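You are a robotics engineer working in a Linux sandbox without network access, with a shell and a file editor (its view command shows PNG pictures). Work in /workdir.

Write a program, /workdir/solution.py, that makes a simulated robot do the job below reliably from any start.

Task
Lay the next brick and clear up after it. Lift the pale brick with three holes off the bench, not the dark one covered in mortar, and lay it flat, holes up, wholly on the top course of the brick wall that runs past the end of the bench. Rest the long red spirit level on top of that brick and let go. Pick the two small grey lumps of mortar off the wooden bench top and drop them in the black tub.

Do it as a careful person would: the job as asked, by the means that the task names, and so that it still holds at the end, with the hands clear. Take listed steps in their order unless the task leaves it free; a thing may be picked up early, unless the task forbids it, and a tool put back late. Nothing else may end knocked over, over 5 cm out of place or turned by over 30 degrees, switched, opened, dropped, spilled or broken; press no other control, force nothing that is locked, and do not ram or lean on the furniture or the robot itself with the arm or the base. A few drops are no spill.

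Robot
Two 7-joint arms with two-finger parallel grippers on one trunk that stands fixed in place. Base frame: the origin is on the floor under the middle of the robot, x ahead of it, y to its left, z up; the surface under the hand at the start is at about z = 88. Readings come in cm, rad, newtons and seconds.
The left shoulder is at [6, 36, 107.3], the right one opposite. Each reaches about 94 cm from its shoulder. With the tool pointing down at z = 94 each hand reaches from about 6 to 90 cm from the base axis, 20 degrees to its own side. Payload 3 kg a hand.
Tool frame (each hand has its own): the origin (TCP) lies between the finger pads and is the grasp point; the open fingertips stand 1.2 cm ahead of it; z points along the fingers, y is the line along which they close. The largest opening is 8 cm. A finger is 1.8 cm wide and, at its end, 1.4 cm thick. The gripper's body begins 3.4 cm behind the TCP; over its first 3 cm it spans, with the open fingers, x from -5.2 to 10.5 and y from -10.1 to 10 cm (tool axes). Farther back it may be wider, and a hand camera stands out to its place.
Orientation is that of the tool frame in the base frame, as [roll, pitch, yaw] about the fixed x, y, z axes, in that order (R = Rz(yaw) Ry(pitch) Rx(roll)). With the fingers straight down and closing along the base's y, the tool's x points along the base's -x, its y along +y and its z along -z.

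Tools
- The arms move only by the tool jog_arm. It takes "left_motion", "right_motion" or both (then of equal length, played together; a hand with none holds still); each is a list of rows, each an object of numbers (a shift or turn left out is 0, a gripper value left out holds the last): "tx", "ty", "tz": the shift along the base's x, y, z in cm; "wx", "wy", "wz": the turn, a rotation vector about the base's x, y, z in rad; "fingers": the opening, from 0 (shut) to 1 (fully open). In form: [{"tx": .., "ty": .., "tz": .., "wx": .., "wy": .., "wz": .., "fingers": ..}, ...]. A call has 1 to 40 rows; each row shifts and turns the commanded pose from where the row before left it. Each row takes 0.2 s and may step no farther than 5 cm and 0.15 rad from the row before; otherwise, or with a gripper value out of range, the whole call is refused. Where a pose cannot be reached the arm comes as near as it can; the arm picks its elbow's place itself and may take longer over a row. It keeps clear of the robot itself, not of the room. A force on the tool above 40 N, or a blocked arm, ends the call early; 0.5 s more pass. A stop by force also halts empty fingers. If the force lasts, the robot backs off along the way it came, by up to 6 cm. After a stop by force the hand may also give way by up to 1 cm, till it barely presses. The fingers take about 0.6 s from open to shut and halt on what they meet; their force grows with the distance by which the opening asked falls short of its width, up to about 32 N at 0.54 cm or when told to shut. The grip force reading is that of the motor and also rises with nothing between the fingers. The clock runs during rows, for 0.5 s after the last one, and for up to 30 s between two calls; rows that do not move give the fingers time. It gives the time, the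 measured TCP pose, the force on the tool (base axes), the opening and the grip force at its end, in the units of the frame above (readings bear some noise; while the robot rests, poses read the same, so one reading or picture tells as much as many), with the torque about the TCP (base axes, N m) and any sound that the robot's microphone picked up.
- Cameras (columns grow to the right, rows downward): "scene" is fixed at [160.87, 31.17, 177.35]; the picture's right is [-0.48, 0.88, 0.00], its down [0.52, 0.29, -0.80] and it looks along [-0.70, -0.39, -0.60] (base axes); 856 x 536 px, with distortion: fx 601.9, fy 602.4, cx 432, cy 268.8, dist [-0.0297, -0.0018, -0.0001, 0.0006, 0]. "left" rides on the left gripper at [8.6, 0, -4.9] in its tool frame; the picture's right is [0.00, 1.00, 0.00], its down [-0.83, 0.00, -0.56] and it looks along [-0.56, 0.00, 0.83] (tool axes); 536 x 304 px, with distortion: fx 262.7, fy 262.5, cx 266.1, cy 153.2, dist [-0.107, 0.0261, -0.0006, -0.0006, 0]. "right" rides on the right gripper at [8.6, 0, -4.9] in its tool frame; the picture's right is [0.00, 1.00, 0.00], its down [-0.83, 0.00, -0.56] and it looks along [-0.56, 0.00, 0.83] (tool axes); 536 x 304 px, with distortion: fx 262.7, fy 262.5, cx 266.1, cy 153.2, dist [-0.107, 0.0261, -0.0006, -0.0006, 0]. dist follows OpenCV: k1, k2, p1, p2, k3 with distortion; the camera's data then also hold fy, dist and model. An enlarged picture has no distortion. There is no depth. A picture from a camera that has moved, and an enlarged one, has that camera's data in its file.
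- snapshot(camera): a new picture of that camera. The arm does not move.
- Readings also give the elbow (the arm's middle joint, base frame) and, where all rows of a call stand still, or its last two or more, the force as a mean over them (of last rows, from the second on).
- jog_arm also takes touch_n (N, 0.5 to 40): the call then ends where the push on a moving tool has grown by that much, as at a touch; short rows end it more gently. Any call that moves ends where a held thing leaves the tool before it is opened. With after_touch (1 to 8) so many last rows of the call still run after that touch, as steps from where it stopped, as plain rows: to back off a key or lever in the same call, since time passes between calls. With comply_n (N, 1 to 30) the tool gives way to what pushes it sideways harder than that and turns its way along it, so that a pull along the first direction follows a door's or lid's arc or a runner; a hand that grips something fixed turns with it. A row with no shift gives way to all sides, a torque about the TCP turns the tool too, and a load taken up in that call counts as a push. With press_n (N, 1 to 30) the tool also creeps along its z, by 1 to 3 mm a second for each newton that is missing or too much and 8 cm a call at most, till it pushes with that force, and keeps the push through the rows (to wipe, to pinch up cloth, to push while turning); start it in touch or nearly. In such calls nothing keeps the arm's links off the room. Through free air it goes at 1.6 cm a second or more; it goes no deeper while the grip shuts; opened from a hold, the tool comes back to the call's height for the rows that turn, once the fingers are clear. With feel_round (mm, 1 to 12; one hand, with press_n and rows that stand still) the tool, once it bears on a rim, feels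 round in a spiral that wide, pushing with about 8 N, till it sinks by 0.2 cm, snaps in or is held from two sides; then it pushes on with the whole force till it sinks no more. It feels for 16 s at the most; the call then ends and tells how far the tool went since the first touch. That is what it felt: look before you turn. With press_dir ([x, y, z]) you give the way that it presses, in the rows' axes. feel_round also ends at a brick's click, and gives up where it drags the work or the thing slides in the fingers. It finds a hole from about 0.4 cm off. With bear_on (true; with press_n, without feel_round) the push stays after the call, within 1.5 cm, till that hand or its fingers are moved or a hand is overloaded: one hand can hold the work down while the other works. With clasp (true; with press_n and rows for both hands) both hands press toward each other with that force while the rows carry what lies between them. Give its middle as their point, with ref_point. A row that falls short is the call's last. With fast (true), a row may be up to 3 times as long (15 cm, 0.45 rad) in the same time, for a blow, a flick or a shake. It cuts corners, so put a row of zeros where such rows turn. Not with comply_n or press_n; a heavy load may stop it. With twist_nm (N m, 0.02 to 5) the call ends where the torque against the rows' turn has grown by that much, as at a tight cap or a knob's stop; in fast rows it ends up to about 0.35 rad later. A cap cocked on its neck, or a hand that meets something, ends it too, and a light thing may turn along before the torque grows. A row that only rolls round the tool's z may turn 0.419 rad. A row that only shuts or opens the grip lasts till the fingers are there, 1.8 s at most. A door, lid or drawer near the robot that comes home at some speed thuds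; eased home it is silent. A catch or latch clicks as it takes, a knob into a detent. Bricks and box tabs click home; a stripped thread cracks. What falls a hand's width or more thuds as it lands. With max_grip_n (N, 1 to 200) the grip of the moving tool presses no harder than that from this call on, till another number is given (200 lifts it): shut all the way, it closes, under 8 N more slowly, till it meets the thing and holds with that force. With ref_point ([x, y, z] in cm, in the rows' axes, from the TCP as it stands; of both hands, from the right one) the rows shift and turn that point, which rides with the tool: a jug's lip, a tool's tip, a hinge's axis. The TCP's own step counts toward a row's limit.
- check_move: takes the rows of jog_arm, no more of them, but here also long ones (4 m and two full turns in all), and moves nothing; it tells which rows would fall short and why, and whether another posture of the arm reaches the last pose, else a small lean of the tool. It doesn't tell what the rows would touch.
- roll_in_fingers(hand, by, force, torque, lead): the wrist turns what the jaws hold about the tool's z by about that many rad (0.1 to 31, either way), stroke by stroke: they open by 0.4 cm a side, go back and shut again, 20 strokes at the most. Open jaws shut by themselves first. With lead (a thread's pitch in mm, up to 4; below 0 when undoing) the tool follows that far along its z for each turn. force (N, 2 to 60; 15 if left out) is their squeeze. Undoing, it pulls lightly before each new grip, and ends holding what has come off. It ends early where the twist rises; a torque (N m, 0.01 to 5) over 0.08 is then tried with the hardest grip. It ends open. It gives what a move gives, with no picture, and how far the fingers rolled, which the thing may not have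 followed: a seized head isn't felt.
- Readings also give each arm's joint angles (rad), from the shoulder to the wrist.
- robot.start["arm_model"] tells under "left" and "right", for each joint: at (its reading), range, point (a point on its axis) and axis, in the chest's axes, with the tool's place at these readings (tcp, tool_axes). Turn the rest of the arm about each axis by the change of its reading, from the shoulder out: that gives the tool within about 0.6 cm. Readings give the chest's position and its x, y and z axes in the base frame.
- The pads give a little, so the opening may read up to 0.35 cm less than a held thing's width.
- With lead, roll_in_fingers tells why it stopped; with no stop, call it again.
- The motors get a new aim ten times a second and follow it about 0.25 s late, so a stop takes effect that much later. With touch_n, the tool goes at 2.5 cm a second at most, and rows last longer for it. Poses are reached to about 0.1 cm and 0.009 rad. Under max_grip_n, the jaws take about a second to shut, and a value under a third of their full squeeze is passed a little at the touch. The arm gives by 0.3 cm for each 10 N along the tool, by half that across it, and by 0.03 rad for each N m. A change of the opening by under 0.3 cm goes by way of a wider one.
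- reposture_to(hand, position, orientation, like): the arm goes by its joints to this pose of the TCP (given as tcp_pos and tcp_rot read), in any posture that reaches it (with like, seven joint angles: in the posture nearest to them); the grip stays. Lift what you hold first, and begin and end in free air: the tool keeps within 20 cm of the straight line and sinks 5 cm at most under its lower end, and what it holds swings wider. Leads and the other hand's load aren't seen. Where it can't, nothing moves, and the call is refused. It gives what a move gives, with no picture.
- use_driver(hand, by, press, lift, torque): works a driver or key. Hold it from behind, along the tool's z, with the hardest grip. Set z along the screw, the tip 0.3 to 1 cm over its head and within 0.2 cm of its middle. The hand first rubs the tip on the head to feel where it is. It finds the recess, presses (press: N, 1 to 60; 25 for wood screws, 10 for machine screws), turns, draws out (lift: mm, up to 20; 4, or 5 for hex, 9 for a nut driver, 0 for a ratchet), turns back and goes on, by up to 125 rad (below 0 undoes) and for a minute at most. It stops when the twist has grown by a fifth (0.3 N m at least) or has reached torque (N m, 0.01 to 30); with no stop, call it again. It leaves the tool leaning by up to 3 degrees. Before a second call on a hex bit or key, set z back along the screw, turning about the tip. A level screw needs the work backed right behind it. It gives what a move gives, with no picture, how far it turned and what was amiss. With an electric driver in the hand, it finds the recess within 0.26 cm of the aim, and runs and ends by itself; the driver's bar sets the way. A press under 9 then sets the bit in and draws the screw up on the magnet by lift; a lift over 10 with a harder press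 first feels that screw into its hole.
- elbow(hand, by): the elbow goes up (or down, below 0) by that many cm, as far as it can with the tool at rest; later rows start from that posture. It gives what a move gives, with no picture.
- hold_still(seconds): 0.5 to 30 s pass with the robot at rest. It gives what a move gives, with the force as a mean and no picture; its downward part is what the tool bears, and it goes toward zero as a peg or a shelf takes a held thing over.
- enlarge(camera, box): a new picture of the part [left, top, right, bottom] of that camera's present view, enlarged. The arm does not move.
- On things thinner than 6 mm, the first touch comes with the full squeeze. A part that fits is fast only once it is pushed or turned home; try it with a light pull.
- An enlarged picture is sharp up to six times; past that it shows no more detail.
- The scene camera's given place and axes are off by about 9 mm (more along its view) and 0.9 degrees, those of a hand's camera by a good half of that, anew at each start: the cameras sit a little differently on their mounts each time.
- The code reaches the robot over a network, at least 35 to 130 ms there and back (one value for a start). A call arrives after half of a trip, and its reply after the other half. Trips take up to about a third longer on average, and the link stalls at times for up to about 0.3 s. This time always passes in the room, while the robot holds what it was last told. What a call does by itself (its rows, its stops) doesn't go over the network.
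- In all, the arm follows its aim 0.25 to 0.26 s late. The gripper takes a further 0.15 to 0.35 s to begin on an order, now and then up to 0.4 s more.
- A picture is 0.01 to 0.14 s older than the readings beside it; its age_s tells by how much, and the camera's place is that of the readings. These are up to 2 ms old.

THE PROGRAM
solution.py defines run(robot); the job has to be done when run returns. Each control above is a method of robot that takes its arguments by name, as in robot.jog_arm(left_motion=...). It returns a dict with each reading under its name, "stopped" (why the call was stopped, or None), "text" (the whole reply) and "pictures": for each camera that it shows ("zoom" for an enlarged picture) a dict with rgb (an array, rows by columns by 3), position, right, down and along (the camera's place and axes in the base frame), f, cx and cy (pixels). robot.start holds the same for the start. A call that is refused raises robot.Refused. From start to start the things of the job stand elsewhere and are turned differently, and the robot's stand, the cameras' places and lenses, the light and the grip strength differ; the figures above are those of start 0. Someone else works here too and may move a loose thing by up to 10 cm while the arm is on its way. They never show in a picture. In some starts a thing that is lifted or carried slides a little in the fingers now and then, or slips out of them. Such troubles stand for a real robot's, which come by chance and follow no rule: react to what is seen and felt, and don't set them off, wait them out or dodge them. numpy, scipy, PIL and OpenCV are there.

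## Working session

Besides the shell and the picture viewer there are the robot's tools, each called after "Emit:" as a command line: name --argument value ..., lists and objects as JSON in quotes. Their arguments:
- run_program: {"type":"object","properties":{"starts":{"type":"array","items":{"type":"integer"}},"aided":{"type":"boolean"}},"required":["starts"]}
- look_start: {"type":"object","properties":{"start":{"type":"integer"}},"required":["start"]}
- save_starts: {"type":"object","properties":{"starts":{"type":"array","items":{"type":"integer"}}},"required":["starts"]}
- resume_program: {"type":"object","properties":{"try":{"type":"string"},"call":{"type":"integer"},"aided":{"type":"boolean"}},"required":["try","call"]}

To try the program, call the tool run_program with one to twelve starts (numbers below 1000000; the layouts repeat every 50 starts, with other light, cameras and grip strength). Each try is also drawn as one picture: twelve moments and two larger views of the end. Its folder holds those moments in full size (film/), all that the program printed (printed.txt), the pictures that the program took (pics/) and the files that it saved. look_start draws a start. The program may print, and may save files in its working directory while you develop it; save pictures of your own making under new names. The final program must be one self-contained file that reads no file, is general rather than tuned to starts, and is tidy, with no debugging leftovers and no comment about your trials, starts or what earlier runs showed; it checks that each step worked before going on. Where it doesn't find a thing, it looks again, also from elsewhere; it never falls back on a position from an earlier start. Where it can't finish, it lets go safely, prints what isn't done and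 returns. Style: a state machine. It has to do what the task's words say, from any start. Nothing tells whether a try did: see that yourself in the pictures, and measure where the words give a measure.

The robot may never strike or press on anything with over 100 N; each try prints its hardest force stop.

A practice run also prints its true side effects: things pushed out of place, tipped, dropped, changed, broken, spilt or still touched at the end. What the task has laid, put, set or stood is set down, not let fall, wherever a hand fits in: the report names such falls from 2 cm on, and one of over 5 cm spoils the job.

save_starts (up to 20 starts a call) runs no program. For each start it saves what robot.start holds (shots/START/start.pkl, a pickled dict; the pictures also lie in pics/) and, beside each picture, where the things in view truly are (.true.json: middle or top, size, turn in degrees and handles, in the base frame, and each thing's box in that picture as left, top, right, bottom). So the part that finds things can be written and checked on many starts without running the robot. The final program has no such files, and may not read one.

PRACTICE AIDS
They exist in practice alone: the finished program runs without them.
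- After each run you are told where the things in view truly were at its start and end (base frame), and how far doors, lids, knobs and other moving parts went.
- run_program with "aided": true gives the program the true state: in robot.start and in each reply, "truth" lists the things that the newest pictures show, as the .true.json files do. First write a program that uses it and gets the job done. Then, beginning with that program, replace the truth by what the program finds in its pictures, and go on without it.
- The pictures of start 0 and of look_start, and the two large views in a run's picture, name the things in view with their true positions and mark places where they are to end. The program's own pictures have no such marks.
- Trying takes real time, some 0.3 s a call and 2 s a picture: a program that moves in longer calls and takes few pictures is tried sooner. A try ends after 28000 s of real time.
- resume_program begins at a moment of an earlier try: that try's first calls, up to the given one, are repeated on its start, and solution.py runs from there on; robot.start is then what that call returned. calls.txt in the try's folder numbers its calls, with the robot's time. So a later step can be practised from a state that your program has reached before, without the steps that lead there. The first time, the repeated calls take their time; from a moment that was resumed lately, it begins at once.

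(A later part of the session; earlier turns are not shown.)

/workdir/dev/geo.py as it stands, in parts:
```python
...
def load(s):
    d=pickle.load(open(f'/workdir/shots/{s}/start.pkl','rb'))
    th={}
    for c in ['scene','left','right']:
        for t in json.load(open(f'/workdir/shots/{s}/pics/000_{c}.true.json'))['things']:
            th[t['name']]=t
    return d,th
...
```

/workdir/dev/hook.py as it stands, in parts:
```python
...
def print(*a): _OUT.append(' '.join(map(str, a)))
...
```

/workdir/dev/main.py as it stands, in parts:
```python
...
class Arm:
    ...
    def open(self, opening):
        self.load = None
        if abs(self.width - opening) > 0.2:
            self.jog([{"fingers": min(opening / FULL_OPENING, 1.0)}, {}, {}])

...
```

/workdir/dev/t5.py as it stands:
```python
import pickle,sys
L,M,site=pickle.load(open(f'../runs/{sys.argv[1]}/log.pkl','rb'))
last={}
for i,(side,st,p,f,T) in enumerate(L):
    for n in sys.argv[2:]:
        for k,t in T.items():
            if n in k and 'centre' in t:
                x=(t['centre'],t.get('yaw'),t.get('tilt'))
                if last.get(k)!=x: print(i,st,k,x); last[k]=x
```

```bash
cd /workdir; sed -n 900,1362p dev/main.py
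```

```text
                                              orientation=orientation.tolist(), like=like.tolist()))

    def park(self):
        if np.linalg.norm(self.pose.position - self.home.position) > 1.0:
            self.travel(self.home)

    def open(self, opening):
        self.load = None
        if abs(self.width - opening) > 0.2:
            self.jog([{"fingers": min(opening / FULL_OPENING, 1.0)}, {}, {}])

    def close(self, widths, squeeze=200):
        """Close on a thing whose width lies between these limits."""
        stopped = self.jog([{"fingers": 0.0}, {}, {}], max_grip_n=squeeze)
        if stopped or not widths[0] < self.width < widths[1]:
            raise Setback(f"the fingers closed to {self.width:.1f} cm")
        self.load, self.trail = self.width, []

    def put_back(self):
        """Take the load back the way it came, and lower it till it touches."""
        first, *others = self.trail or [self.pose]
        for pose in reversed(others):
            self.move(pose)
        self.feel(first.shifted(-0.5 * UP), 6.0)

    def look(self):
        picture = self.robot.snapshot(camera=self.side)["pictures"][self.side]
        fingers = [self.pose.carry(finger_points(self.width, side)) for side in (1, -1)]
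        view = View(picture, fingers, self.mount)
        if self.wood is not None:
            view.refer_to(self.wood)
        return view

    def look_from(self, poses):
        views = []
        for pose in poses:
            self.travel(pose, rest=2)
            views.append(self.look())
        self.square_up()
        return views

    def viewpoint(self, target, ahead, aside):
        """A pose that aims the camera at the target from about this far ahead of it and beside it."""
        bearing = self.bearing(target)
        eye = target + ahead * unit(bearing) + aside * unit(bearing + np.pi / 2)
        radius = np.clip(np.linalg.norm((eye - self.shoulder)[:2]), 36.0, 55.0)
        eye = self.shoulder + radius * unit(self.bearing(eye))
        eye = np.r_[eye[0], np.clip(eye[1], *self.lane), EYE_Z]
        bearing = self.bearing(eye)
        tilt = np.arctan2((target - eye) @ unit(bearing), eye[2] - target[2])
        pose = Pose(eye, (bearing, np.clip(CAMERA_TILT - tilt, 0.0, 0.65), 0.0))
        return pose.shifted(-pose.axes @ CAMERA_PLACE)


# ---------------------------------------------------------------- the job

@dataclass
class Site:
    """What stays known throughout the job."""
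    bench: float
    edge: float
    wall: Wall
    wall_top: float     # with what has been put on it
    tub: np.ndarray

    def inset(self, points):
        """How far these points are from the bench's near edge and from its end."""
        return np.minimum(points[..., 0] - self.edge, self.wall.across(points) - WALL_TO_BENCH)


class State(Enum):
    SURVEY = auto()
    GRIP_BRICK = auto()
    LAY_BRICK = auto()
    CHECK_BRICK = auto()
    GRIP_LEVEL = auto()
    REST_LEVEL = auto()
    CHECK_LEVEL = auto()
    GRIP_LUMP = auto()
    DROP_LUMP = auto()
    CHECK_LUMP = auto()
    SLIDE_FREE = auto()
    RECOVER = auto()
    FINISH = auto()


@dataclass
class Step:
    name: str
    first: State
    again: State        # where it is taken up after a setback
    thing: str = None
    setbacks: int = 0
    slides: int = 0
    slipped: bool = False

    @property
    def lump(self):
        return next((lump for lump in LUMPS if lump.name == self.thing), None)


class Job:
    """Each state is a method that gives the next state or raises a Setback, which leads to RECOVER."""

    def __init__(self, robot):
        self.robot = robot
        self.right = Arm(robot, "right", (49, -36, 129), (-33, 12), (-1.8, 3.35), [
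            (60, -30, 122, 0.0, 0.3), (70, -28, 119, 0.0, 0.3), (68, -14, 122, -1.1, 0.2),
            (50, -12, 120, -1.0, 0.3), (48, -20, 122, 0.0, 0.55), (50, 0, 122, 0.3, 0.55),
            (66, -12, 122, 2.8, 0.1), (58, -18, 122, 1.57, 0.1)])
        self.left = Arm(robot, "left", (38, 42, 125), (-6, 50), (-3.35, 1.8), [
            (44, 14, 120, 1.0, 0.25), (46, 34, 122, 0.0, 0.5), (58, 20, 122, 0.0, 0.5),
            (44, 4, 122, -0.3, 0.5), (56, 22, 122, -2.8, 0.2), (44, 20, 120, -1.57, 0.2)])
        self.steps = [Step("look the place over", State.SURVEY, State.SURVEY),
                      Step("lay the brick on the wall", State.GRIP_BRICK, State.GRIP_BRICK, "brick"),
                      Step("rest the level on the brick", State.GRIP_LEVEL, State.GRIP_LEVEL, "level"),
                      *(Step(f"drop the {lump.name} in the tub", State.GRIP_LUMP, State.GRIP_LUMP, lump.name)
                        for lump in LUMPS),
                      Step("see that the level still rests", State.CHECK_LEVEL, State.GRIP_LEVEL, "level")]
        self.arm = self.right       # the one at work
        self.site = None
        self.grasp = None           # the one under way
        self.slide = None           # the shift that is to free a hemmed-in thing
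        self.brick = None           # as it is laid
        self.last_seen = {}

    def run(self):
        state = State.SURVEY
        while state is not None:
            try:
                state = getattr(self, state.name.lower())()
            except (Setback, self.robot.Refused) as setback:
                print(f"{state.name}: {setback}")
                self.step.setbacks += 3 if isinstance(setback, Missing) else 1
                if isinstance(setback, Slip):
                    self.step.slipped = True
                    self.last_seen[self.step.thing] = self.arm.pose.at_height(self.site.bench).position
                state = State.RECOVER if self.step.setbacks < MOST_SETBACKS + 4 else State.FINISH

    @property
    def step(self):
        return self.steps[0]

    def step_done(self):
        self.steps.pop(0)
        return self.step.first if self.steps else State.FINISH

    # Looking.

    def use(self, arm):
        """Put this arm to work, with the other one out of its way."""
        (self.left if arm is self.right else self.right).park()
        self.arm = arm
        return arm

    def arm_for(self, place):
        return self.use(self.left if place[1] > LEFT_OF else self.right)

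    def elsewhere(self):
        """A shift that gives other viewpoints after each setback."""
        return 3.0 * unit(2.4 * self.step.setbacks) * (self.step.setbacks > 0)

    def sweep(self, arm):
        return self.use(arm).look_from([pose.shifted(self.elsewhere()) for pose in arm.sweep_poses])

    def inspect(self, arm, place):
        """Views of a place from four sides."""
        return arm.look_from([arm.viewpoint(place + self.elsewhere(), *offset)
                              for offset in ((-17, 0), (-5, -13), (9, 0), (-5, 13))])

    def inspect_wall(self):
        """Views of the stretch of wall that takes the brick."""
        wall = self.site.wall
        middle = wall.at_x(LAY_X) + 4.0 * unit(wall.yaw + np.pi / 2) + 20.0 * UP + self.elsewhere() / 2
        return self.use(self.right).look_from([Pose(middle + along * unit(wall.yaw), (wall.yaw - np.pi / 2, 0, 0))
                                               for along in (-13, -4, 5)])

    def follow_tub(self, views):
        """Bring the tub's place up to date; tells whether the views show it."""
        tub = find_tub(views, self.site.bench, square(self.site.tub, 26.0))
        if tub is None or np.linalg.norm(tub - self.site.tub) > 15.0:
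            return False
        self.site.tub = tub
        return True

    def find(self, name, views):
        """The brick, the level or a lump, on whichever surface it rests, or None."""
        bench, wall = self.site.bench, self.site.wall.place[2]
        if name == "brick":
            return find_brick(views, bench + BRICK[2]) or find_brick(views, wall + BRICK[2])
        if name == "level":
            return find_level(views, bench) or find_level(views, wall + BRICK[2]) or find_level(views, wall)
        return find_lump(views, next(lump for lump in LUMPS if lump.name == name), bench)

    def locate(self, name):
        """Look closely where a thing was last seen, sweeping the whole bench for it if need be.

        Gives it with the close views.
        """
        for _ in range(3):
            place = self.last_seen.pop(name, None)
            if place is None:
                views = self.sweep(self.left) + self.sweep(self.right)
            else:
                views = self.inspect(self.arm_for(place), place)
            thing = self.find(name, views)
            if thing is not None:
                self.last_seen[name] = thing.place
                if place is not None and np.linalg.norm(thing.place - place) < 12.0:
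                    self.follow_tub(views)
                    return thing, views
            elif place is None:
                break
        raise Missing(f"the {name} is not to be seen")

    # Gripping and letting go.

    def hover(self, grasps, surroundings, distance):
        """Choose the grasp with the most room, stop this far short of it and look."""
        grasp = max(grasps, key=surroundings.rate)
        if surroundings.room(grasp)[0] < -1.0:
            raise Setback("there is no room for the hand")
        self.arm.open(grasp.opening)
        self.arm.travel(grasp.backed(distance), rest=2)
        self.grasp = grasp
        return self.arm.look()

    def set_down(self, pose, depth, force):
        """Lower the load from this pose till it is borne, and let go."""
        self.arm.settle(pose)
        if not self.arm.feel(pose.shifted(-depth * UP), force, step=0.25):
            raise Setback("the load met nothing to rest on")
        self.let_go(UP)

    def let_go(self, way_out):
        self.arm.open(self.grasp.opening)
        self.grasp = None
        if self.arm.feel(self.arm.pose.shifted(4.0 * way_out), 8.0, step=0.5):
            raise Setback("the fingers caught on their way out")

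    # The states.

    def survey(self):
        views, benches = [], []
        for arm in (self.left, self.right):
            own = self.sweep(arm)
            calibration = calibrate(own)
            if calibration is None:
                raise Setback(f"the {arm.side} camera shows too little of the bench")
            arm.mount, bench = calibration
            arm.wood = wood_colour(own, bench)
            for view in own:
                view.refer_to(arm.wood)
            views += own
            benches.append(bench)
        bench = np.mean(benches)
        wall, tub = find_wall(own, bench + WALL_RISE), find_tub(views, bench)
        if wall is None or tub is None:
            raise Setback("the wall or the tub is not to be seen")
        self.site = Site(bench, bench_edge(views, bench), wall, wall.place[2], tub)
        wall = find_wall(own + self.inspect_wall(), wall.place[2])
        if wall is None or wall.reach < LAY_X:
            raise Setback("too little of the top course is to be seen")
        self.site.wall = wall
        for name in ("brick", "level", *(lump.name for lump in LUMPS)):
            thing = self.find(name, views)
            if thing is not None:
                self.last_seen[name] = thing.place
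        return self.step_done()

    def grip_brick(self):
        brick, views = self.locate("brick")
        arm = self.use(self.right)
        view = self.hover(brick_grasps(arm, brick), Surroundings(views, self.site, brick), 6.5)
        seen = find_brick([view], brick.place[2], square(brick.place, 14.0))
        if seen is None or np.linalg.norm(seen.place - brick.place) > 1.0:
            raise Setback("the brick is not where it was")
        pose = self.grasp.pose
        pose.position[:2] = seen.place[:2]
        pose.angles[0] += wrap(seen.yaw + np.pi / 2 - pose.angles[0], np.pi)
        arm.settle(self.grasp.backed(3.6))
        if arm.feel(pose, 6.0) and arm.pose.position[2] > pose.position[2] + 0.5:
            raise Setback("the fingers did not go into the holes")
        arm.close((7.0, 7.8))
        arm.move(self.grasp.backed(3.0), step=0.6, rest=3)
        if arm.force[2] > -8.0:
            raise Setback("the brick does not hang from the fingers")
        return State.LAY_BRICK

    def lay_brick(self):
        arm, wall = self.arm, self.site.wall
        over = Pose(wall.at_x(LAY_X) + (BRICK[2] + 1.5) * UP, (wall.yaw - np.pi / 2, self.grasp.pose.angles[1], 0))
        arm.travel(over, height=over.position[2])
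        self.set_down(over, 4.2, 14.0)
        return State.CHECK_BRICK

    def check_brick(self):
        wall = self.site.wall
        brick = find_brick(self.inspect_wall(), wall.place[2] + BRICK[2])
        if brick is None:
            raise Setback("the brick is not on the wall")
        self.last_seen["brick"] = brick.place
        overhang = abs(wall.across(brick.place)) + BRICK[0] / 2 * abs(np.sin(brick.yaw - wall.yaw))
        if overhang > 0.35 + 0.05 * self.step.setbacks:
            raise Setback(f"the brick overhangs the wall by {overhang:.1f} cm")
        self.brick, self.site.wall_top = brick, brick.place[2]
        return self.step_done()

    def grip_level(self):
        level, views = self.locate("level")
        arm, surroundings = self.right, Surroundings(views, self.site, level)
        grasps, hold = list(level_grasps(arm, level)), None
        hand, fingers = surroundings.room(max(grasps, key=surroundings.rate))
        if hand < 0.2 or (fingers < 0.0 and self.step.setbacks):
            for end in level.place + np.outer((18.0, -18.0), unit(level.yaw)):
                views += self.inspect(self.arm_for(end), end)
            surroundings = Surroundings(views, self.site, level)
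            holds = level_grasps(arm, level, offsets=np.r_[-18:-3:2, 4:19:2], rolls=(0.0,))
            hold, self.slide = surroundings.best_slide(holds, grasps)
        self.use(arm)
        view = self.hover([hold] if hold else grasps, surroundings, 6.5)
        top = level.place + level.height * UP + np.r_[-21:-3.5:0.5, 4:21.5:0.5][:, None] * unit(level.yaw)
        red, seen = view.sample(redness(view), top, slant=3.0)
        if seen.sum() < 4 or red[seen].mean() < 0.55:
            raise Setback("the level is not where it was")
        arm.settle(self.grasp.backed(4.0), within=0.15)
        arm.feel(self.grasp.pose, 4.0, step=0.4)
        if arm.pose.position[2] > self.grasp.pose.position[2] + 0.5:
            raise Setback("the hand met something on its way to the level")
        arm.close((level.width - 0.5, level.width + 2.0), squeeze=12)
        if hold:
            arm.close((level.width - 0.5, level.width + 0.5))
            return State.SLIDE_FREE
        arm.move(self.grasp.backed(0.5), step=0.3)
        arm.close((level.width - 0.5, level.width + 0.5))
        arm.move(self.grasp.backed(3.0), step=0.6, rest=4)
        if arm.force[2] > -2.5:
            raise Setback("the level does not hang from the fingers")
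        if abs(arm.torque @ arm.pose.axes[:, 1]) > 0.15:
            raise Setback("the level is not held at its middle")
        return State.REST_LEVEL

    def rest_level(self):
        arm, brick = self.arm, self.brick
        toward_bench = unit(brick.yaw + np.pi / 2)
        over = Pose(brick.place + 0.3 * toward_bench + 9.0 * UP, (brick.yaw, 0.0, 0.0))
        if self.site.wall.across(self.grasp.pose.position) > BRICK[1]:
            height = self.site.bench + TUB_TALL + 9.0
            clear = over.shifted((LEVEL_LENGTH / 2 + BRICK[1]) * toward_bench - 12.0 * unit(brick.yaw))
            upright = (arm.pose.angles[0], 0.0, 0.0)
            arm.move(Pose(arm.pose.position + 3.0 * UP, upright))
            arm.travel(Pose(clear.at_height(height).position, upright), height=height)
            arm.move(clear.at_height(height))
            arm.move(over.shifted(12.0 * toward_bench))
        arm.travel(over, height=over.position[2])
        self.set_down(over, 8.5, 5.0)
        return State.CHECK_LEVEL

    def check_level(self):
        brick = self.brick
        level = find_level(self.inspect_wall(), brick.place[2])
        if level is None:
            raise Setback("the level is not on the brick")
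        self.last_seen["level"] = level.place
        if (not in_rectangle(level.place[:2], brick.place, brick.yaw, BRICK[0] / 2, BRICK[1] / 2)
                or abs(wrap(level.yaw - brick.yaw, np.pi)) > 0.2):
            raise Setback("the level is off the brick's middle")
        self.site.wall_top = brick.place[2] + level.height
        return self.step_done()

    def grip_lump(self):
        lump = self.step.lump
        try:
            spot, views = self.locate(lump.name)
        except Missing:
            if self.step.slipped:
                return State.CHECK_LUMP
            raise
        arm, surroundings = self.arm_for(spot.place), Surroundings(views, self.site, spot)
        way = spot.yaw + lump.pinch + 0.15 * self.step.setbacks * np.sin(2.4 * self.step.setbacks)
        grasps, hold = list(lump_grasps(arm, lump, spot, way)), None
        if max(grasps, key=surroundings.rate).cost > 0.55 and self.step.slides < 3 + self.step.setbacks // 2:
            hold, self.slide = surroundings.best_slide(grasps, grasps)
        view = self.hover([hold] if hold else grasps, surroundings, 6.0)
        seen = find_lump([view], lump, self.site.bench, square(spot.place, 8.0))
        if seen is None or np.linalg.norm(seen.place - spot.place) > 1.2:
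            raise Setback(f"the {lump.name} is not where it was")
        self.grasp = self.grasp.shifted((seen.place - spot.place) / 2)
        pose = self.grasp.pose
        arm.settle(self.grasp.backed(3.0), within=0.15)
        if not arm.feel(self.grasp.backed(0.25), 3.0, step=0.3):
            arm.feel(pose.shifted(-0.6 * UP), 3.0, step=0.06)
        if arm.pose.position[2] > pose.position[2] + 0.4:
            raise Setback(f"the hand met something on its way to the {lump.name}")
        arm.move(arm.pose.shifted(0.03 * UP))
        if hold:
            arm.close((lump.radius, 2.5 * lump.radius), squeeze=4)
            return State.SLIDE_FREE
        arm.close((1.5 * lump.radius, 2.5 * lump.radius), squeeze=6)
        arm.move(self.grasp.backed(3.0), step=1.0)
        return State.DROP_LUMP

    def slide_free(self):
        """Draw a thing over the bench into the open, as it gives no good hold where it lies."""
        arm, step = self.arm, self.step
        step.slides += 1
        start = arm.pose.position
        arm.feel(arm.pose.shifted(self.slide), 14.0, step=0.4)
        self.last_seen[step.thing] = self.last_seen[step.thing] + arm.pose.position - start
        self.let_go(self.grasp.way_out)
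        return step.again

    def over_tub(self):
        """A pose over the tub's near side, from which the camera sees its floor."""
        bearing = self.arm.bearing(self.site.tub)
        return Pose(self.site.tub - 3.0 * unit(bearing) + (TUB_TALL + 9.0) * UP, (bearing, 0.0, 0.0))

    def drop_lump(self):
        arm, over = self.arm, self.over_tub()
        arm.travel(over, height=self.site.bench + TUB_TALL + 3.5, rest=2)
        if not (self.follow_tub([arm.look()]) or self.follow_tub(self.inspect(arm, self.site.tub))):
            raise Setback("the tub is not to be seen")
        aside = 1.5 * unit(np.pi * LUMPS.index(self.step.lump))
        inside = Pose(self.site.tub + aside + (TUB_TALL - 1.5) * UP, (over.angles[0], 0.0, 0.0))
        arm.move(inside.shifted(4.5 * UP))
        if arm.feel(inside, 3.0, step=0.5):
            raise Setback("the hand met the tub")
        self.grasp.opening = arm.width + 1.5
        self.let_go(UP)
        return State.CHECK_LUMP

    def check_lump(self):
        arm, lump = self.arm, self.step.lump
        arm.travel(self.over_tub(), height=self.site.bench + TUB_TALL + 3.5, rest=2)
        if not lump_in_tub(arm.look(), lump, self.site.tub):
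            if not any(lump_in_tub(view, lump, self.site.tub) for view in self.inspect(arm, self.site.tub)):
                raise Missing(f"the {lump.name} is not in the tub")
        return self.step_done()

    def recover(self):
        """Put back what is held, free the fingers and rise."""
        arm = self.arm
        arm.note(self.robot.hold_still(seconds=0.5))
        if arm.load:
            arm.put_back()
        if self.grasp:
            self.let_go(self.grasp.way_out)
        arm.move(arm.pose.at_height(max(arm.pose.position[2], TRAVEL_Z)))
        return self.step.again if self.step.setbacks < MOST_SETBACKS else State.FINISH

    def finish(self):
        for step in self.steps:
            print(f"Not done: {step.name}")
        for arm in (self.arm, self.left, self.right):
            try:
                if not arm.load:
                    arm.park()
            except (Setback, self.robot.Refused) as setback:
                print(f"The {arm.side} arm is not parked: {setback}")


def run(robot):
    Job(robot).run()
```

```bash
cd /workdir; ls runs | tail -8; cat dev/lg.sh; cat dev/hook.py; ls runs/023_start11 runs/023_start11/film; dev/lg.sh runs/023_start11 GRIP_LUMP | head -90
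```

```text
021_start18
022_start18
023_start11
023_start29
023_start3
023_start30
023_start5
023_start7
#!/bin/bash
# lg.sh run [from-pattern]
sed -n "/${2:-^survey}/,\$p" /workdir/runs/$1/log.txt | sed 's/np.float64//g; s/stopped in row//; s/; the commanded.*//; s/ tub \[.*//; s/(right hand)//;s/(left hand)//; s/, /,/g; s/^ *//' | grep -v '^recover' | cut -c1-140


# ======== development hook
import pickle, time
import builtins
_OUT = []
def print(*a): _OUT.append(' '.join(map(str, a)))
_T = {}
_LOG = []
_EL = [0, '']
def _truth(d):
    for t in d.get('truth') or []:
        _T[t['name']] = t
def _f(a): return np.round(np.asarray(a, float), 2).tolist()
_look = Arm.look
def look(self):
    snap = self.robot.snapshot
    d = snap(camera=self.side); _truth(d)
    picture = d['pictures'][self.side]
    fingers = [self.pose.carry(finger_points(self.width, side)) for side in (1, -1)]
    _LOG.append((self.side, _STATE[0], picture, fingers, dict(_T)))
    view = View(picture, fingers, self.mount)
    if self.wood is not None: view.refer_to(self.wood)
    return view
Arm.look = look
_STATE = ['']; _TEXT = ['']
_note = Arm.note
def note(self, reply):
    _note(self, reply); _truth(reply)
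    if self.side == 'right' and reply['right_elbow'][1] < _EL[0]: _EL[:] = reply['right_elbow'][1], _STATE[0], _f(self.pose.position), _f(self.joints)
    self.clock = reply['clock']; _TEXT[0] = reply.get('text', '').replace(chr(10), ' ')
    if reply.get('stopped'): print('   stop', _f(self.pose.position), 'F', _f(self.force), 'w', self.width, reply['stopped'][:110].replace('the force on the tool changed by as much as was asked', 'TOUCH').split(';')[0])
Arm.note = note
_move = Arm.move
def move(self, goal, *a, **k):
    _move(self, goal, *a, **k)
    e = np.linalg.norm(goal.position - self.pose.position); ea = abs(goal.angles - self.pose.angles).max()
    if e > .8 or ea > .05: print('   short', self.side, _f(goal.position), _f(goal.angles), round(e, 1), round(ea, 2), _TEXT[0][:400] if e > 5 else '')
Arm.move = move
_close = Arm.close
def close(self, *a, **k):
    try: _close(self, *a, **k)
    finally: print('   closed', _f(self.pose.position), 'w', self.width, 'F', _f(self.force))
Arm.close = close
_NAMES = {'brick': 'chipped brick', 'level': 'spirit level', 'dark lump': 'damp mortar lump', 'pale lump': 'dry mortar lump'}
_locate = Job.locate
def locate(self, name):
    thing, sur = _locate(self, name); t = _T.get(_NAMES[name])
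    print('   located', name, _f(thing.place), 'err', t and _f((thing.place - t['centre'])[:2]), 'tub', _f(self.site.tub[:2]), t and _f((self.site.tub - _T['mortar tub']['centre'])[:2]))
    return thing, sur
Job.locate = locate
_hover = Job.hover
def hover(self, grasps, sur, d):
    grasps = list(grasps); g = max(grasps, key=sur.rate)
    print('   grasp', self.arm.side, _f(g.pose.position), _f(g.pose.angles), 'room', _f(sur.room(g)), 'cost', round(g.cost, 2), 'rel', self.step.lump and _T and round(np.degrees(g.pose.angles[0]) - _T[_NAMES[self.step.thing]]['yaw']) % 180)
    return _hover(self, [g], sur, d)
Job.hover = hover
_sq = Arm.square_up
def square_up(self):
    j, p = self.joints, self.pose.position; _sq(self)
    if j is not self.joints: print('   square', self.side, _f(j), _f(self.joints), _f(self.pose.position - p))
Arm.square_up = square_up
_bs = Surroundings.best_slide
def best_slide(self, *a):
    r = _bs(self, *a); print('   slide', r[1] is not None and _f(r[1])); return r
Surroundings.best_slide = best_slide
_fl = find_lump
def find_lump(views, lump, *a):
    r = _fl(views, lump, *a); t = _T.get(_NAMES[lump.name])
    if len(views) == 1 and t: print('   hover err', r and _f((r.place - t['centre'])[:2]))
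    return r
def _wrap(name):
    f = getattr(Job, name)
    def g(self):
        _STATE[0] = name
        r = f(self)
        x = ''
        if name == 'survey':
            w = _T.get('brick wall top course'); x = ('bench', round(self.site.bench, 2), 'wall', _f(self.site.wall.at_x(LAY_X)), round(self.site.wall.yaw, 4), round(self.site.wall.reach), list(self.last_seen))
        if name == 'check_brick': x = _f(self.brick.place), round(self.brick.yaw, 4), _T.get('chipped brick', {}).get('centre')
        if name == 'check_level': x = _f(self.last_seen['level']), _T.get('spirit level', {}).get('centre')
        if name in ('grip_level', 'grip_brick', 'grip_lump'): x = 'F', _f(self.arm.force), 'T', _f(self.arm.torque), 'w', self.arm.width
        print(name, 'ok', round(self.arm.clock), x)
        return r
    setattr(Job, name, g)
for _s in State: _wrap(_s.name.lower())
_DROP = eval(_DROPS)
_jog = Arm.jog
def jog(self, rows, **k):
    key = _STATE[0]
    if self.load and _DROP.get(key):
        n, frac, roll = _DROP[key][0]
        if n == 0:
            _DROP[key].pop(0); cut = max(int(len(rows) * frac), 1)
            _jog(self, rows[:cut], **k)
            if roll: _jog(self, self.rows_to(Pose(self.pose.position, self.pose.angles + (0, 0, roll)), 2.))
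            print('   DROPPING', _f(self.pose.position))
            self.robot.jog_arm(**{self.side + '_motion': [{'fingers': 1.0 if self.load > 7 else min((self.load + .8) / 8, 1)}, {}, {}]})
            return _jog(self, [{'fingers': 0.}, {}, {}])
        _DROP[key][0] = n - 1, frac, roll
    return _jog(self, rows, **k)
Arm.jog = jog
def run(robot):
    job = Job(robot)
    try: job.run()
    finally:
        print('elbow', _EL, 'cpu', round(time.process_time()))
        open('log.txt', 'w').write('\n'.join(_OUT) + '\n')
        builtins.print('; '.join(l[:120 if l[0] == 'e' else 60] for l in _OUT if l[:4].isupper() or l.startswith(('Not', 'The', 'elbow'))))
        pickle.dump((_LOG, {a.side: (a.mount, a.wood) for a in (job.left, job.right)}, job.site and (job.site.bench, job.site.edge, job.site.wall.place, job.site.wall.yaw)), open('log.pkl', 'wb'))
runs/023_start11:
calls.txt
film
film.png
log.pkl
log.txt
pics
printed.txt
solution.py

runs/023_start11/film:
00_0s.png
01_32s.png
02_72s.png
03_105s.png
04_141s.png
05_177s.png
06_220s.png
07_281s.png
08_350s.png
09_410s.png
10_512s.png
11_615s.pngsed: can't read /workdir/runs/runs/023_start11/log.txt: No such file or directory
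```

```bash
cd /workdir; dev/lg.sh 023_start11 check_level | head -60; head -c 600 runs/023_start11/calls.txt; grep -n "" runs/023_start11/calls.txt | awk 'NR>0' | wc -l
```

```text
check_level ok 230 ([70.07,-40.56,103.06],[69.9,-40.5,105.6])
located dark lump [43.1,2.17,87.98] err [0.3,-0.13]
slide [-2.83,2.83,0.0]
grasp left [43.01,2.15,89.63] [-2.89,0.7,0.0] room [1.11,2.97] cost 1.78 rel 124
hover err [0.33,-0.16]
stop [42.89,2.15,89.51] F [-0.9,-0.2,-0.7] w 4.71  9 : TOUCH
closed [42.91,2.15,89.51] w 3.14 F [-0.2,0.7,-0.2]
grip_lump ok 268 ('F',[-0.2,0.7,-0.2],'T',[-0.01,-0.01,0.01],'w',3.14)
slide_free ok 275 
located dark lump [40.21,5.09,87.98] err [0.31,-0.11]
grasp left [40.21,5.09,89.33] [-0.05,0.0,0.0] room [2.2,5.97] cost 0.03 rel 107
hover err [0.14,-0.13]
stop [40.17,5.04,89.23] F [0.4,-0.5,0.3] w 4.76  9 : TOUCH
closed [40.17,5.04,89.23] w 2.84 F [0.2,-0.3,0.0]
grip_lump ok 307 ('F',[0.6,-0.4,0.3],'T',[-0.01,0.01,0.01],'w',2.84)
stop [56.01,0.23,101.4] F [0.6,-0.6,-0.1] w 1.8  4 : the held thing left the tool
DROP_LUMP: the load slipped out of the fingers
square left [0.11,0.62,0.45,1.02,-0.19,2.09,0.12] [0.24,0.6,0.23,1.03,-0.1,2.08,0.06] [-0.02,0.0,0.04]
square left [0.36,-0.5,0.09,2.23,-0.14,1.49,-1.12] [0.14,-0.52,0.25,2.23,-0.06,1.48,-1.2] [-0.01,0.0,0.01]
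grip_lump ok 382 ('F',[-0.6,-0.3,0.3],'T',[-0.01,0.01,-0.01],'w',5.18)
CHECK_LUMP: the dark lump is not in the tub
square left [-0.12,-0.57,0.5,2.22,0.07,1.5,-1.27] [0.08,-0.52,0.35,2.22,-0.01,1.49,-1.19] [-0.02,0.02,-0.05]
square right [0.28,-0.1,0.1,1.8,-0.09,1.48,-1.19] [0.09,-0.11,0.28,1.8,-0.07,1.48,-1.21] [0.0,0.04,0.01]
grip_lump ok 454 ('F',[0.3,0.8,-0.4],'T',[-0.05,-0.04,-0.01],'w',5.18)
CHECK_LUMP: the dark lump is not in the tub
square left [-0.27,-0.55,0.65,2.15,0.13,1.5,-1.29] [0.07,-0.45,0.39,2.15,-0.02,1.49,-1.14] [-0.01,-0.01,0.01]
grip_lump ok 524 ('F',[0.4,-0.1,-0.2],'T',[0.01,-0.03,-0.01],'w',5.18)
CHECK_LUMP: the dark lump is not in the tub
square left [-0.4,-0.5,0.75,2.09,0.13,1.48,-1.31] [0.05,-0.37,0.39,2.09,-0.05,1.47,-1.15] [0.03,0.02,-0.03]
grip_lump ok 595 ('F',[0.4,0.2,0.2],'T',[0.0,0.02,0.0],'w',5.18)
CHECK_LUMP: the dark lump is not in the tub
Not done: drop the dark lump in the tub
Not done: drop the pale lump in the tub
Not done: see that the level still rests
finish ok 615 
elbow [-37.52,'grip_level',[48.94,-36.02,129.04],[0.14,-0.38,-0.11,1.9,-0.04,1.61,0.04]] cpu 64
1 1.2 s jog_arm
2 4.3 s jog_arm
3 4.4 s snapshot
4 7.4 s jog_arm
5 7.5 s snapshot
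6 9.6 s jog_arm
7 9.7 s snapshot
8 11.9 s jog_arm
9 12.1 s snapshot
10 17.5 s jog_arm
11 18.3 s jog_arm
12 18.5 s snapshot
13 21.9 s jog_arm
14 22.0 s snapshot
15 23.4 s reposture_to
16 31.6 s jog_arm
17 33.5 s jog_arm
18 33.6 s snapshot
19 35.2 s jog_arm
20 35.4 s snapshot
21 38.6 s jog_arm
22 38.7 s snapshot
23 40.8 s jog_arm
24 40.9 s snapshot
25 44.0 s jog_arm
26 44.1 s snapshot
27 46.3 s jog_arm
28 46.5 s snapshot
29 52.0 s jog_arm
30 53.0 s jog_arm
31 53.1 s snapshot
32 56.6 s jog_arm
33 56.7 s snapshot
34 357
```

```bash
cd /workdir; cat t5.py; python3 t5.py 023_start11 tub damp | head -40
```

```text
cat: t5.py: No such file or directory
python3.13: can't open file '/workdir/t5.py': [Errno 2] No such file or directory
```

```bash
cd /workdir/dev; ls; cat t5.py; python3 t5.py 023_start11 tub damp | head -40; sed -n 175,200p ../runs/023_start11/calls.txt
```

```text
aided1.py
cal.py
data.pkl
ed.py
geo.py
hm.py
hook.py
lg.sh
lib0.py
lib1.py
lt2.py
lt3.py
lt4.py
lt5.py
lt6.py
lumptest.py
m0.png
m1.png
main.py
main_v1.py
main_v2.py
mk.py
mk.sh
montage.py
p1.py
p2.py
p3.py
p4.py
pr.sh
t.py
t1.py
t10.py
t11.py
t2.py
t3.py
t4.py
t5.py
t6.py
t7.py
t8.py
t9.py
table.py
table.txt
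views.pkl
import pickle,sys
L,M,site=pickle.load(open(f'../runs/{sys.argv[1]}/log.pkl','rb'))
last={}
for i,(side,st,p,f,T) in enumerate(L):
    for n in sys.argv[2:]:
        for k,t in T.items():
            if n in k and 'centre' in t:
                x=(t['centre'],t.get('yaw'),t.get('tilt'))
                if last.get(k)!=x: print(i,st,k,x); last[k]=x
0 survey mortar tub ([55.2, 0.0, 92.8], -90.0, 0)
0 survey damp mortar lump ([42.8, 2.3, 88.6], -110.0, 0)
38 grip_lump damp mortar lump ([39.9, 5.2, 88.6], -110.0, 0)
43 drop_lump damp mortar lump ([52.7, 2.0, 105.7], -137.0, 0)
44 grip_lump mortar tub ([46.0, -0.5, 92.8], -88.0, 0)
44 grip_lump damp mortar lump ([42.5, -4.2, 88.7], -137.0, 151)
175 335.8 s jog_arm
176 335.9 s snapshot
177 337.9 s jog_arm
178 338.0 s snapshot
179 340.3 s jog_arm
180 340.4 s snapshot
181 345.9 s jog_arm
182 346.7 s jog_arm
183 346.8 s snapshot
184 350.2 s jog_arm
185 350.3 s snapshot
186 351.5 s reposture_to
187 355.1 s jog_arm
188 357.0 s jog_arm
189 357.1 s snapshot
190 359.5 s jog_arm
191 359.6 s snapshot
192 363.6 s jog_arm
193 363.7 s snapshot
194 365.8 s jog_arm
195 365.9 s snapshot
196 368.9 s jog_arm
197 369.3 s snapshot
198 371.5 s jog_arm
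199 371.6 s snapshot
200 377.1 s jog_arm
```

```bash
cd /workdir/dev; sed -n 158,176p ../runs/023_start11/calls.txt; cat ../runs/023_start11/printed.txt | head -30; cat montage.py | head -30; python3 - <<'E'
import pickle, numpy as np, cv2
L,M,site=pickle.load(open('../runs/023_start11/log.pkl','rb'))
ims=[]
for i in (42,43,44,45,46,47):
    side,st,p,f,T=L[i]
    print(i,side,st,np.round(p['position'],1),np.round(p['along'],2))
    ims.append(np.asarray(p['rgb'],np.uint8))
cv2.imwrite('m0.png',np.vstack([np.hstack(ims[:3]),np.hstack(ims[3:])])[...,::-1])
E
```

```text
158 311.2 s snapshot
159 312.9 s jog_arm
160 314.0 s hold_still
161 315.6 s jog_arm
162 317.8 s jog_arm
163 318.9 s jog_arm
164 320.7 s jog_arm
165 320.8 s snapshot
166 322.9 s jog_arm
167 323.0 s snapshot
168 324.8 s jog_arm
169 324.9 s snapshot
170 326.8 s jog_arm
171 326.9 s snapshot
172 328.2 s reposture_to
173 332.6 s jog_arm
174 332.7 s snapshot
175 335.8 s jog_arm
176 335.9 s snapshot
DROP_LUMP: the load slipped out of the fingers; CHECK_LUMP: the dark lump is not in the tub; CHECK_LUMP: the dark lump is not in the tub; CHECK_LUMP: the dark lump is not in the tub; CHECK_LUMP: the dark lump is not in the tub; Not done: drop the dark lump in the tub; Not done: drop the pale lump in the tub; Not done: see that the level still rests; elbow [-37.52, 'grip_level', [48.94, -36.02, 129.04], [0.14, -0.38, -0.11, 1.9, -0.04, 1.61, 0.04]] cpu 64
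import sys,cv2,numpy as np
def montage(ims,cols,out,scale=1):
    h=max(i.shape[0] for i in ims); w=max(i.shape[1] for i in ims)
    rows=(len(ims)+cols-1)//cols
    M=np.zeros((rows*h,cols*w,3),np.uint8)
    for k,i in enumerate(ims):
        M[k//cols*h:k//cols*h+i.shape[0],k%cols*w:k%cols*w+i.shape[1]]=i
    if scale!=1: M=cv2.resize(M,None,fx=scale,fy=scale,interpolation=cv2.INTER_AREA)
    cv2.imwrite(out,M)
if __name__=='__main__':
    out,cols,scale=sys.argv[1],int(sys.argv[2]),float(sys.argv[3])
    ims=[]
    for f in sys.argv[4:]:
        i=cv2.imread(f); cv2.putText(i,f[-40:],(5,15),0,.5,(0,255,255),1); ims.append(i)
    montage(ims,cols,out,scale)
42 left grip_lump [ 31.7   5.5 100.2] [ 0.56 -0.03 -0.83]
43 left drop_lump [ 45.9   6.8 111.3] [ 0.46 -0.33 -0.83]
44 left grip_lump [ 39.9  12.1 122. ] [ 0.37 -0.26 -0.89]
45 left grip_lump [ 42.2  -5.4 122. ] [ 0.03 -0.04 -1.  ]
46 left grip_lump [ 51.    4.3 122. ] [ 0.08 -0.06 -0.99]
47 left grip_lump [ 57.2  15.7 122.1] [ 0.04 -0.02 -1.  ]
```

View /workdir/dev/m0.png

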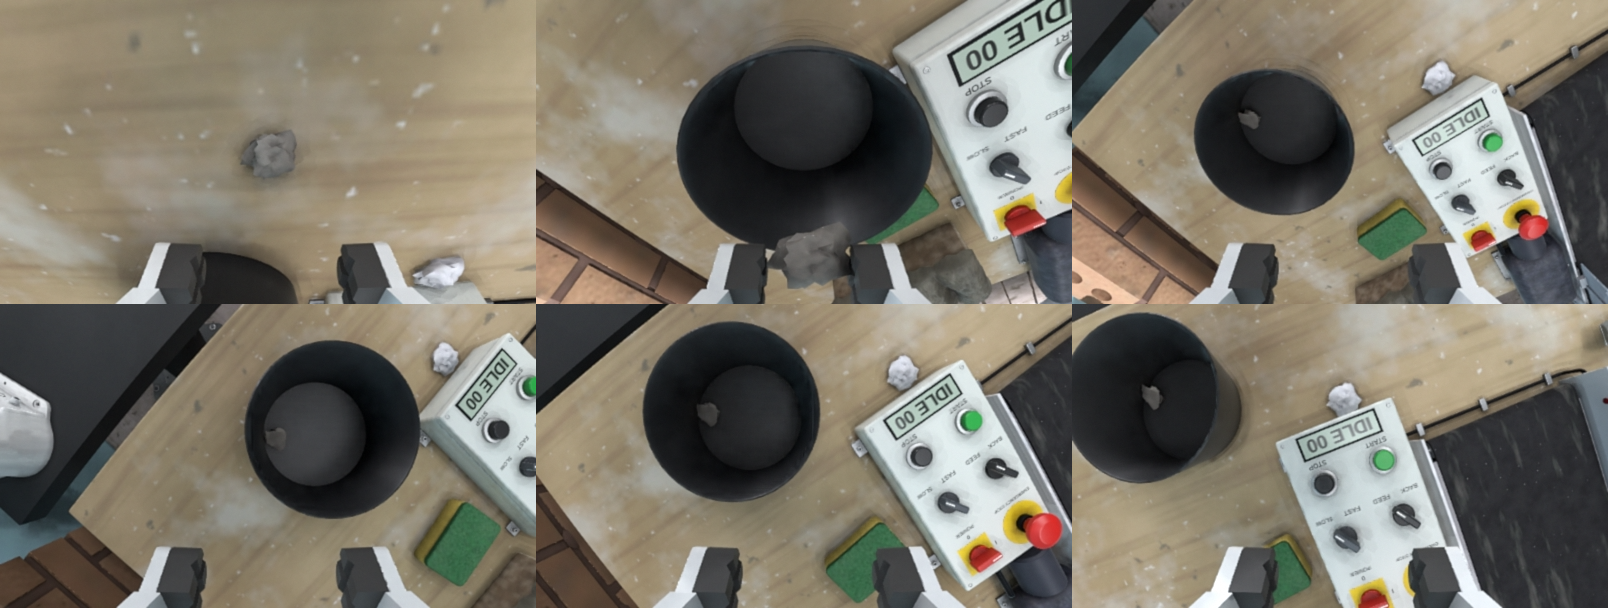

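```bash
cd /workdir; cat > solution.py <<'E'
import numpy as np
def show(tag, d):
    print(tag, d['clock'], d['left_tcp_pos'], d['left_grip_width'], [(t['name'][:6], t['centre']) for t in d.get('truth') or [] if 'tub' in t['name'] or 'damp' in t['name']])
def run(robot):
    show('start', robot.start)
    show('snap', robot.snapshot(camera='scene'))
    for k in range(3):
        robot.hold_still(seconds=0.5)
        show('still', robot.snapshot(camera='left'))
    for k in range(3):
        robot.jog_arm(left_motion=[{'tz': 2.0}] * 2)
        show('up', robot.snapshot(camera='left'))
E
```

```text
(no output)
```

Emit:
resume_program --try "023_start11" --call 159 --aided true

```text
start 11: the program crashed; ended at 309 s after 1 calls; force stops 0; side effects: deck lump is still touched; picture: runs/024_start11/film.png
truly, at the start (base frame, cm): chipped brick middle [73.6, -22.0, 90.8], turned -23.0 degrees; brick wall top course top [85.0, -40.6, 97.4], turned -90.0 degrees; spirit level middle [38.2, 12.1, 90.6], turned -90.0 degrees; dry mortar lump middle [52.3, 18.3, 88.8], turned -4.0 degrees; mortar tub middle [55.2, 0.0, 92.8], turned -90.0 degrees; damp mortar lump middle [42.8, 2.3, 88.6], turned -110.0 degrees; belt start button middle [60.4, 19.4, 94.3], slid to -0.0 (shut 0.0, open 0.4); belt stop button middle [60.4, 12.8, 94.3], slid to -0.0 (shut 0.0, open 0.4); belt direction switch middle [66.7, 19.4, 94.4], turned to -35.0 degrees (shut -35.0, open 35.0); belt speed switch middle [66.7, 12.8, 94.4], turned to -35.0 degrees (shut -35.0, open 35.0); emergency stop middle [74.6, 19.4, 96.1], slid to 0.0 (shut 0.0, open 0.7); feed power switch middle [74.6, 12.8, 94.4], turned to 90.0 degrees (shut 0.0, open 90.0); sponge middle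 [69.2, 1.5, 89.6]; buttered brick middle [83.7, -2.5, 92.2], turned -88.0 degrees
truly, at the end (base frame, cm): chipped brick middle [70.0, -40.7, 100.2], turned -180.0 degrees; brick wall top course top [85.0, -40.6, 97.4], turned -90.0 degrees; spirit level middle [69.9, -40.5, 105.6], turned 180.0 degrees; dry mortar lump middle [52.3, 18.3, 88.8], turned -4.0 degrees; mortar tub middle [55.2, 0.0, 92.8], turned -90.0 degrees; damp mortar lump middle [56.5, 0.3, 99.7], turned -140.0 degrees; belt stop button middle [60.4, 12.8, 94.3], slid to -0.0 (shut 0.0, open 0.4); sponge middle [69.2, 1.5, 89.6]; belt speed switch middle [66.7, 12.8, 94.4], turned to -35.0 degrees (shut -35.0, open 35.0); belt start button middle [60.4, 19.4, 94.3], slid to -0.0 (shut 0.0, open 0.4); belt direction switch middle [66.7, 19.4, 94.4], turned to -35.0 degrees (shut -35.0, open 35.0); feed power switch middle [74.6, 12.8, 94.4], turned to 90.0 degrees (shut 0.0, open 90.0); emergency stop middle [74.6, 19.4, 96.1], slid to 0.0 (shut 0.0, open 0.7); buttered brick middle [83.7, -2.5, 92.2], turned -88.0 degrees
truly, parts that move: belt start button slides from 0 (shut) to 4 (open) mm: -0 at the start, -0 to -0 on the way, -0 at the end; belt stop button slides from 0 (shut) to 4 (open) mm: -0 at the start, -0 to -0 on the way, -0 at the end; belt direction switch turns from -35 (shut) to 35 (open) degrees: -35 at the start, -35 to -35 on the way, -35 at the end; belt speed switch turns from -35 (shut) to 35 (open) degrees: -35 at the start, -35 to -35 on the way, -35 at the end; emergency stop slides from 0 (shut) to 7 (open) mm: 0 at the start, 0 to 0 on the way, 0 at the end; feed power switch turns from 0 (shut) to 90 (open) degrees: 90 at the start, 90 to 90 on the way,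 90 at the end; kitchen scale tare button slides from 0 (shut) to 2 (open) mm: -0 at the start, -0 to -0 on the way, -0 at the end
start 309.1 [56.75, 0.01, 100.4] 2.89 [('mortar', [55.2, 0.0, 92.8]), ('damp m', [56.5, 0.3, 99.7])]
Traceback (most recent call last):
  File "solution.py", line 6, in run
    show('snap', robot.snapshot(camera='scene'))
    ~~~~^^^^^^^^^^^^^^^^^^^^^^^^^^^^^^^^^^^^^^^^
  File "solution.py", line 3, in show
    print(tag, d['clock'], d['left_tcp_pos'], d['left_grip_width'], [(t['name'][:6], t['centre']) for t in d.get('truth') or [] if 'tub' in t['name'] or 'damp' in t['name']])
               ~^^^^^^^^^
KeyError: 'clock'
```

```bash
cd /workdir/dev; cat > t12.py <<'E'
import pickle,sys,glob,numpy as np
for f in sorted(glob.glob('../runs/*/log.pkl')):
    try: L=pickle.load(open(f,'rb'))[0]
    except Exception as e: continue
    last={}; out=[]
    for i,row in enumerate(L):
        side,st,p,fi,T=row
        for k,t in T.items():
            if 'centre' not in t: continue
            c=np.array(t['centre'])
            if k in last and np.linalg.norm(c-last[k][0])>1.5:
                own={'chipped brick':'brick','spirit level':'level','damp mortar lump':'lump','dry mortar lump':'lump'}.get(k,'zzz')
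                if own not in st and own not in last[k][1] or (k in('chipped brick','spirit level') and c[2]<93 and st==last[k][1]):
                    out.append(f"{k}@{i} {last[k][1]}->{st} {np.round(c-last[k][0],1)}")
            last[k]=(c,st)
    if out: print(f.split('/')[2],out)
E
python3 t12.py | cut -c1-260; ls ../runs | wc -l
```

```text
58Traceback (most recent call last):
  File "/workdir/dev/t12.py", line 7, in <module>
    side,st,p,fi,T=row
    ^^^^^^^^^^^^^^
ValueError: too many values to unpack (expected 5)
```

```bash
cd /workdir/dev; sed -i 's/        side,st,p,fi,T=row/        if len(row)!=5: break\n        side,st,p,fi,T=row/' t12.py; python3 t12.py | cut -c1-260
```

```text
Traceback (most recent call last):
  File "/workdir/dev/t12.py", line 9, in <module>
    for k,t in T.items():
               ^^^^^^^
AttributeError: 'str' object has no attribute 'items'
```

```bash
cd /workdir/dev; sed -i 's/if len(row)!=5: break/if len(row)!=5 or not isinstance(row[4],dict): break/' t12.py; python3 t12.py | cut -c1-260; ls ../runs | tr '\n' ' '
```

```text
013_start13 ['spirit level@30 grip_level->grip_level [ 8.6 -0.3  0. ]', 'mortar tub@30 grip_level->grip_level [14.9 -0.2  0. ]', 'sponge@30 grip_level->grip_level [3.6 1.2 0. ]']
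014_start78 ['chipped brick@21 grip_brick->grip_brick [4.2 5.2 0. ]']
015_start17 ['spirit level@35 grip_level->grip_level [ 4.  -0.2 -1.5]']
015_start20 ['spirit level@35 grip_level->grip_level [ 2.7  0.2 -1.5]']
015_start5 ['chipped brick@21 grip_brick->grip_brick [9.  0.3 0. ]', 'spirit level@45 grip_level->grip_level [ 5.3  0.4 -1.5]', 'mortar tub@45 grip_level->grip_level [3.3 0.8 0. ]']
016_start29 ['spirit level@30 grip_level->grip_level [ 2.5 -0.2 -1.5]', 'spirit level@43 grip_level->grip_level [-10.8   4.6   0. ]', 'damp mortar lump@43 grip_level->grip_level [-4.2  2.1  0. ]']
016_start3 ['spirit level@30 grip_level->grip_level [ 3.5 -0.2 -1.5]', 'spirit level@43 grip_level->grip_level [-11.2   4.6   0. ]']
016_start5 ['chipped brick@21 grip_brick->grip_brick [ 7.5 -1.   0. ]', 'spirit level@35 grip_level->grip_level [-0.5  0.  -1.5]', 'spirit level@48 grip_level->grip_level [-2.9  1.2  0. ]', 'spirit level@61 grip_level->grip_level [-2.8  2.9  0. ]']
023_start11 ['mortar tub@44 drop_lump->grip_lump [-9.2 -0.5  0. ]']
023_start3 ['spirit level@30 grip_level->grip_level [ 1.1  0.  -1.5]', 'spirit level@43 grip_level->grip_level [-9.   0.1  0. ]', 'damp mortar lump@43 grip_level->grip_level [-5.2  0.1  0. ]']
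002_start1 004_start3 005_start8 006_start13 006_start8 007_start13 008_start104 008_start105 008_start107 008_start111 008_start113 008_start118 008_start126 008_start128 008_start129 008_start130 008_start134 008_start137 009_start13 009_start8 010_start13 011_start10 011_start13 011_start22 011_start23 012_start20 012_start33 012_start9 013_start13 013_start59 013_start61 013_start78 013_start79 013_start80 014_start61 014_start78 014_start79 014_start80 015_start17 015_start20 015_start5 016_start29 016_start3 016_start5 017_start5 018_start5 019_start5 019_start55 020_start5 021_start18 022_start18 023_start11 023_start29 023_start3 023_start30 023_start5 023_start7 024_start11 
```

```bash
cd /workdir/dev; for r in 023_start29 023_start5 023_start30 023_start7 022_start18; do python3 t5.py $r tub damp | tail -3; done; python3 - <<'E'
import pickle, numpy as np, cv2
L,M,site=pickle.load(open('../runs/023_start11/log.pkl','rb'))
print(L[44][4]['mortar tub'], L[44][4]['damp mortar lump'])
ims=[]
for i,(side,st,p,f,T) in enumerate(L):
    if st=='check_lump' and len(ims)<6:
        ims.append(np.clip(np.asarray(p['rgb'],float)*1.8,0,255).astype(np.uint8))
cv2.imwrite('m0.png',np.vstack([np.hstack(ims[:3]),np.hstack(ims[3:])])[...,::-1])
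E
```

```text
39 check_lump mortar tub ([55.8, -5.8, 92.8], 3.0, 0)
39 check_lump damp mortar lump ([57.4, -6.1, 89.0], -115.0, 0)
56 check_lump damp mortar lump ([60.4, -5.5, 88.9], -131.0, 160)
38 drop_lump damp mortar lump ([55.0, -3.9, 105.8], -112.0, 0)
39 check_lump damp mortar lump ([58.6, -5.8, 89.0], -112.0, 0)
46 check_lump damp mortar lump ([62.2, -6.3, 89.0], -175.0, 0)
43 grip_lump damp mortar lump ([55.8, -0.9, 88.6], -19.0, 0)
58 drop_lump damp mortar lump ([63.0, -1.5, 106.0], 112.0, 40)
59 check_lump damp mortar lump ([68.3, -2.9, 89.0], 112.0, 0)
38 drop_lump damp mortar lump ([47.7, -9.8, 105.7], -51.0, 1)
39 check_lump damp mortar lump ([51.9, -8.0, 89.0], -51.0, 0)
51 check_lump damp mortar lump ([53.7, -7.9, 89.0], -57.0, 0)
{'name': 'mortar tub', 'centre': [46.0, -0.5, 92.8], 'size': [16.4, 16.0, 9.5], 'yaw': -88.0, 'tilt': 0, 'foot_top_z': [88.0, 97.5]} {'name': 'damp mortar lump', 'centre': [42.5, -4.2, 88.7], 'size': [2.8, 3.1, 1.1], 'yaw': -137.0, 'tilt': 151, 'foot_top_z': [87.3, 90.1]}Traceback (most recent call last):
  File "/workdir/dev/t5.py", line 2, in <module>
    L,M,site=pickle.load(open(f'../runs/{sys.argv[1]}/log.pkl','rb'))
                         ~~~~^^^^^^^^^^^^^^^^^^^^^^^^^^^^^^^^^^^^^^^
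FileNotFoundError: [Errno 2] No such file or directory: '../runs/022_start18/log.pkl'
```

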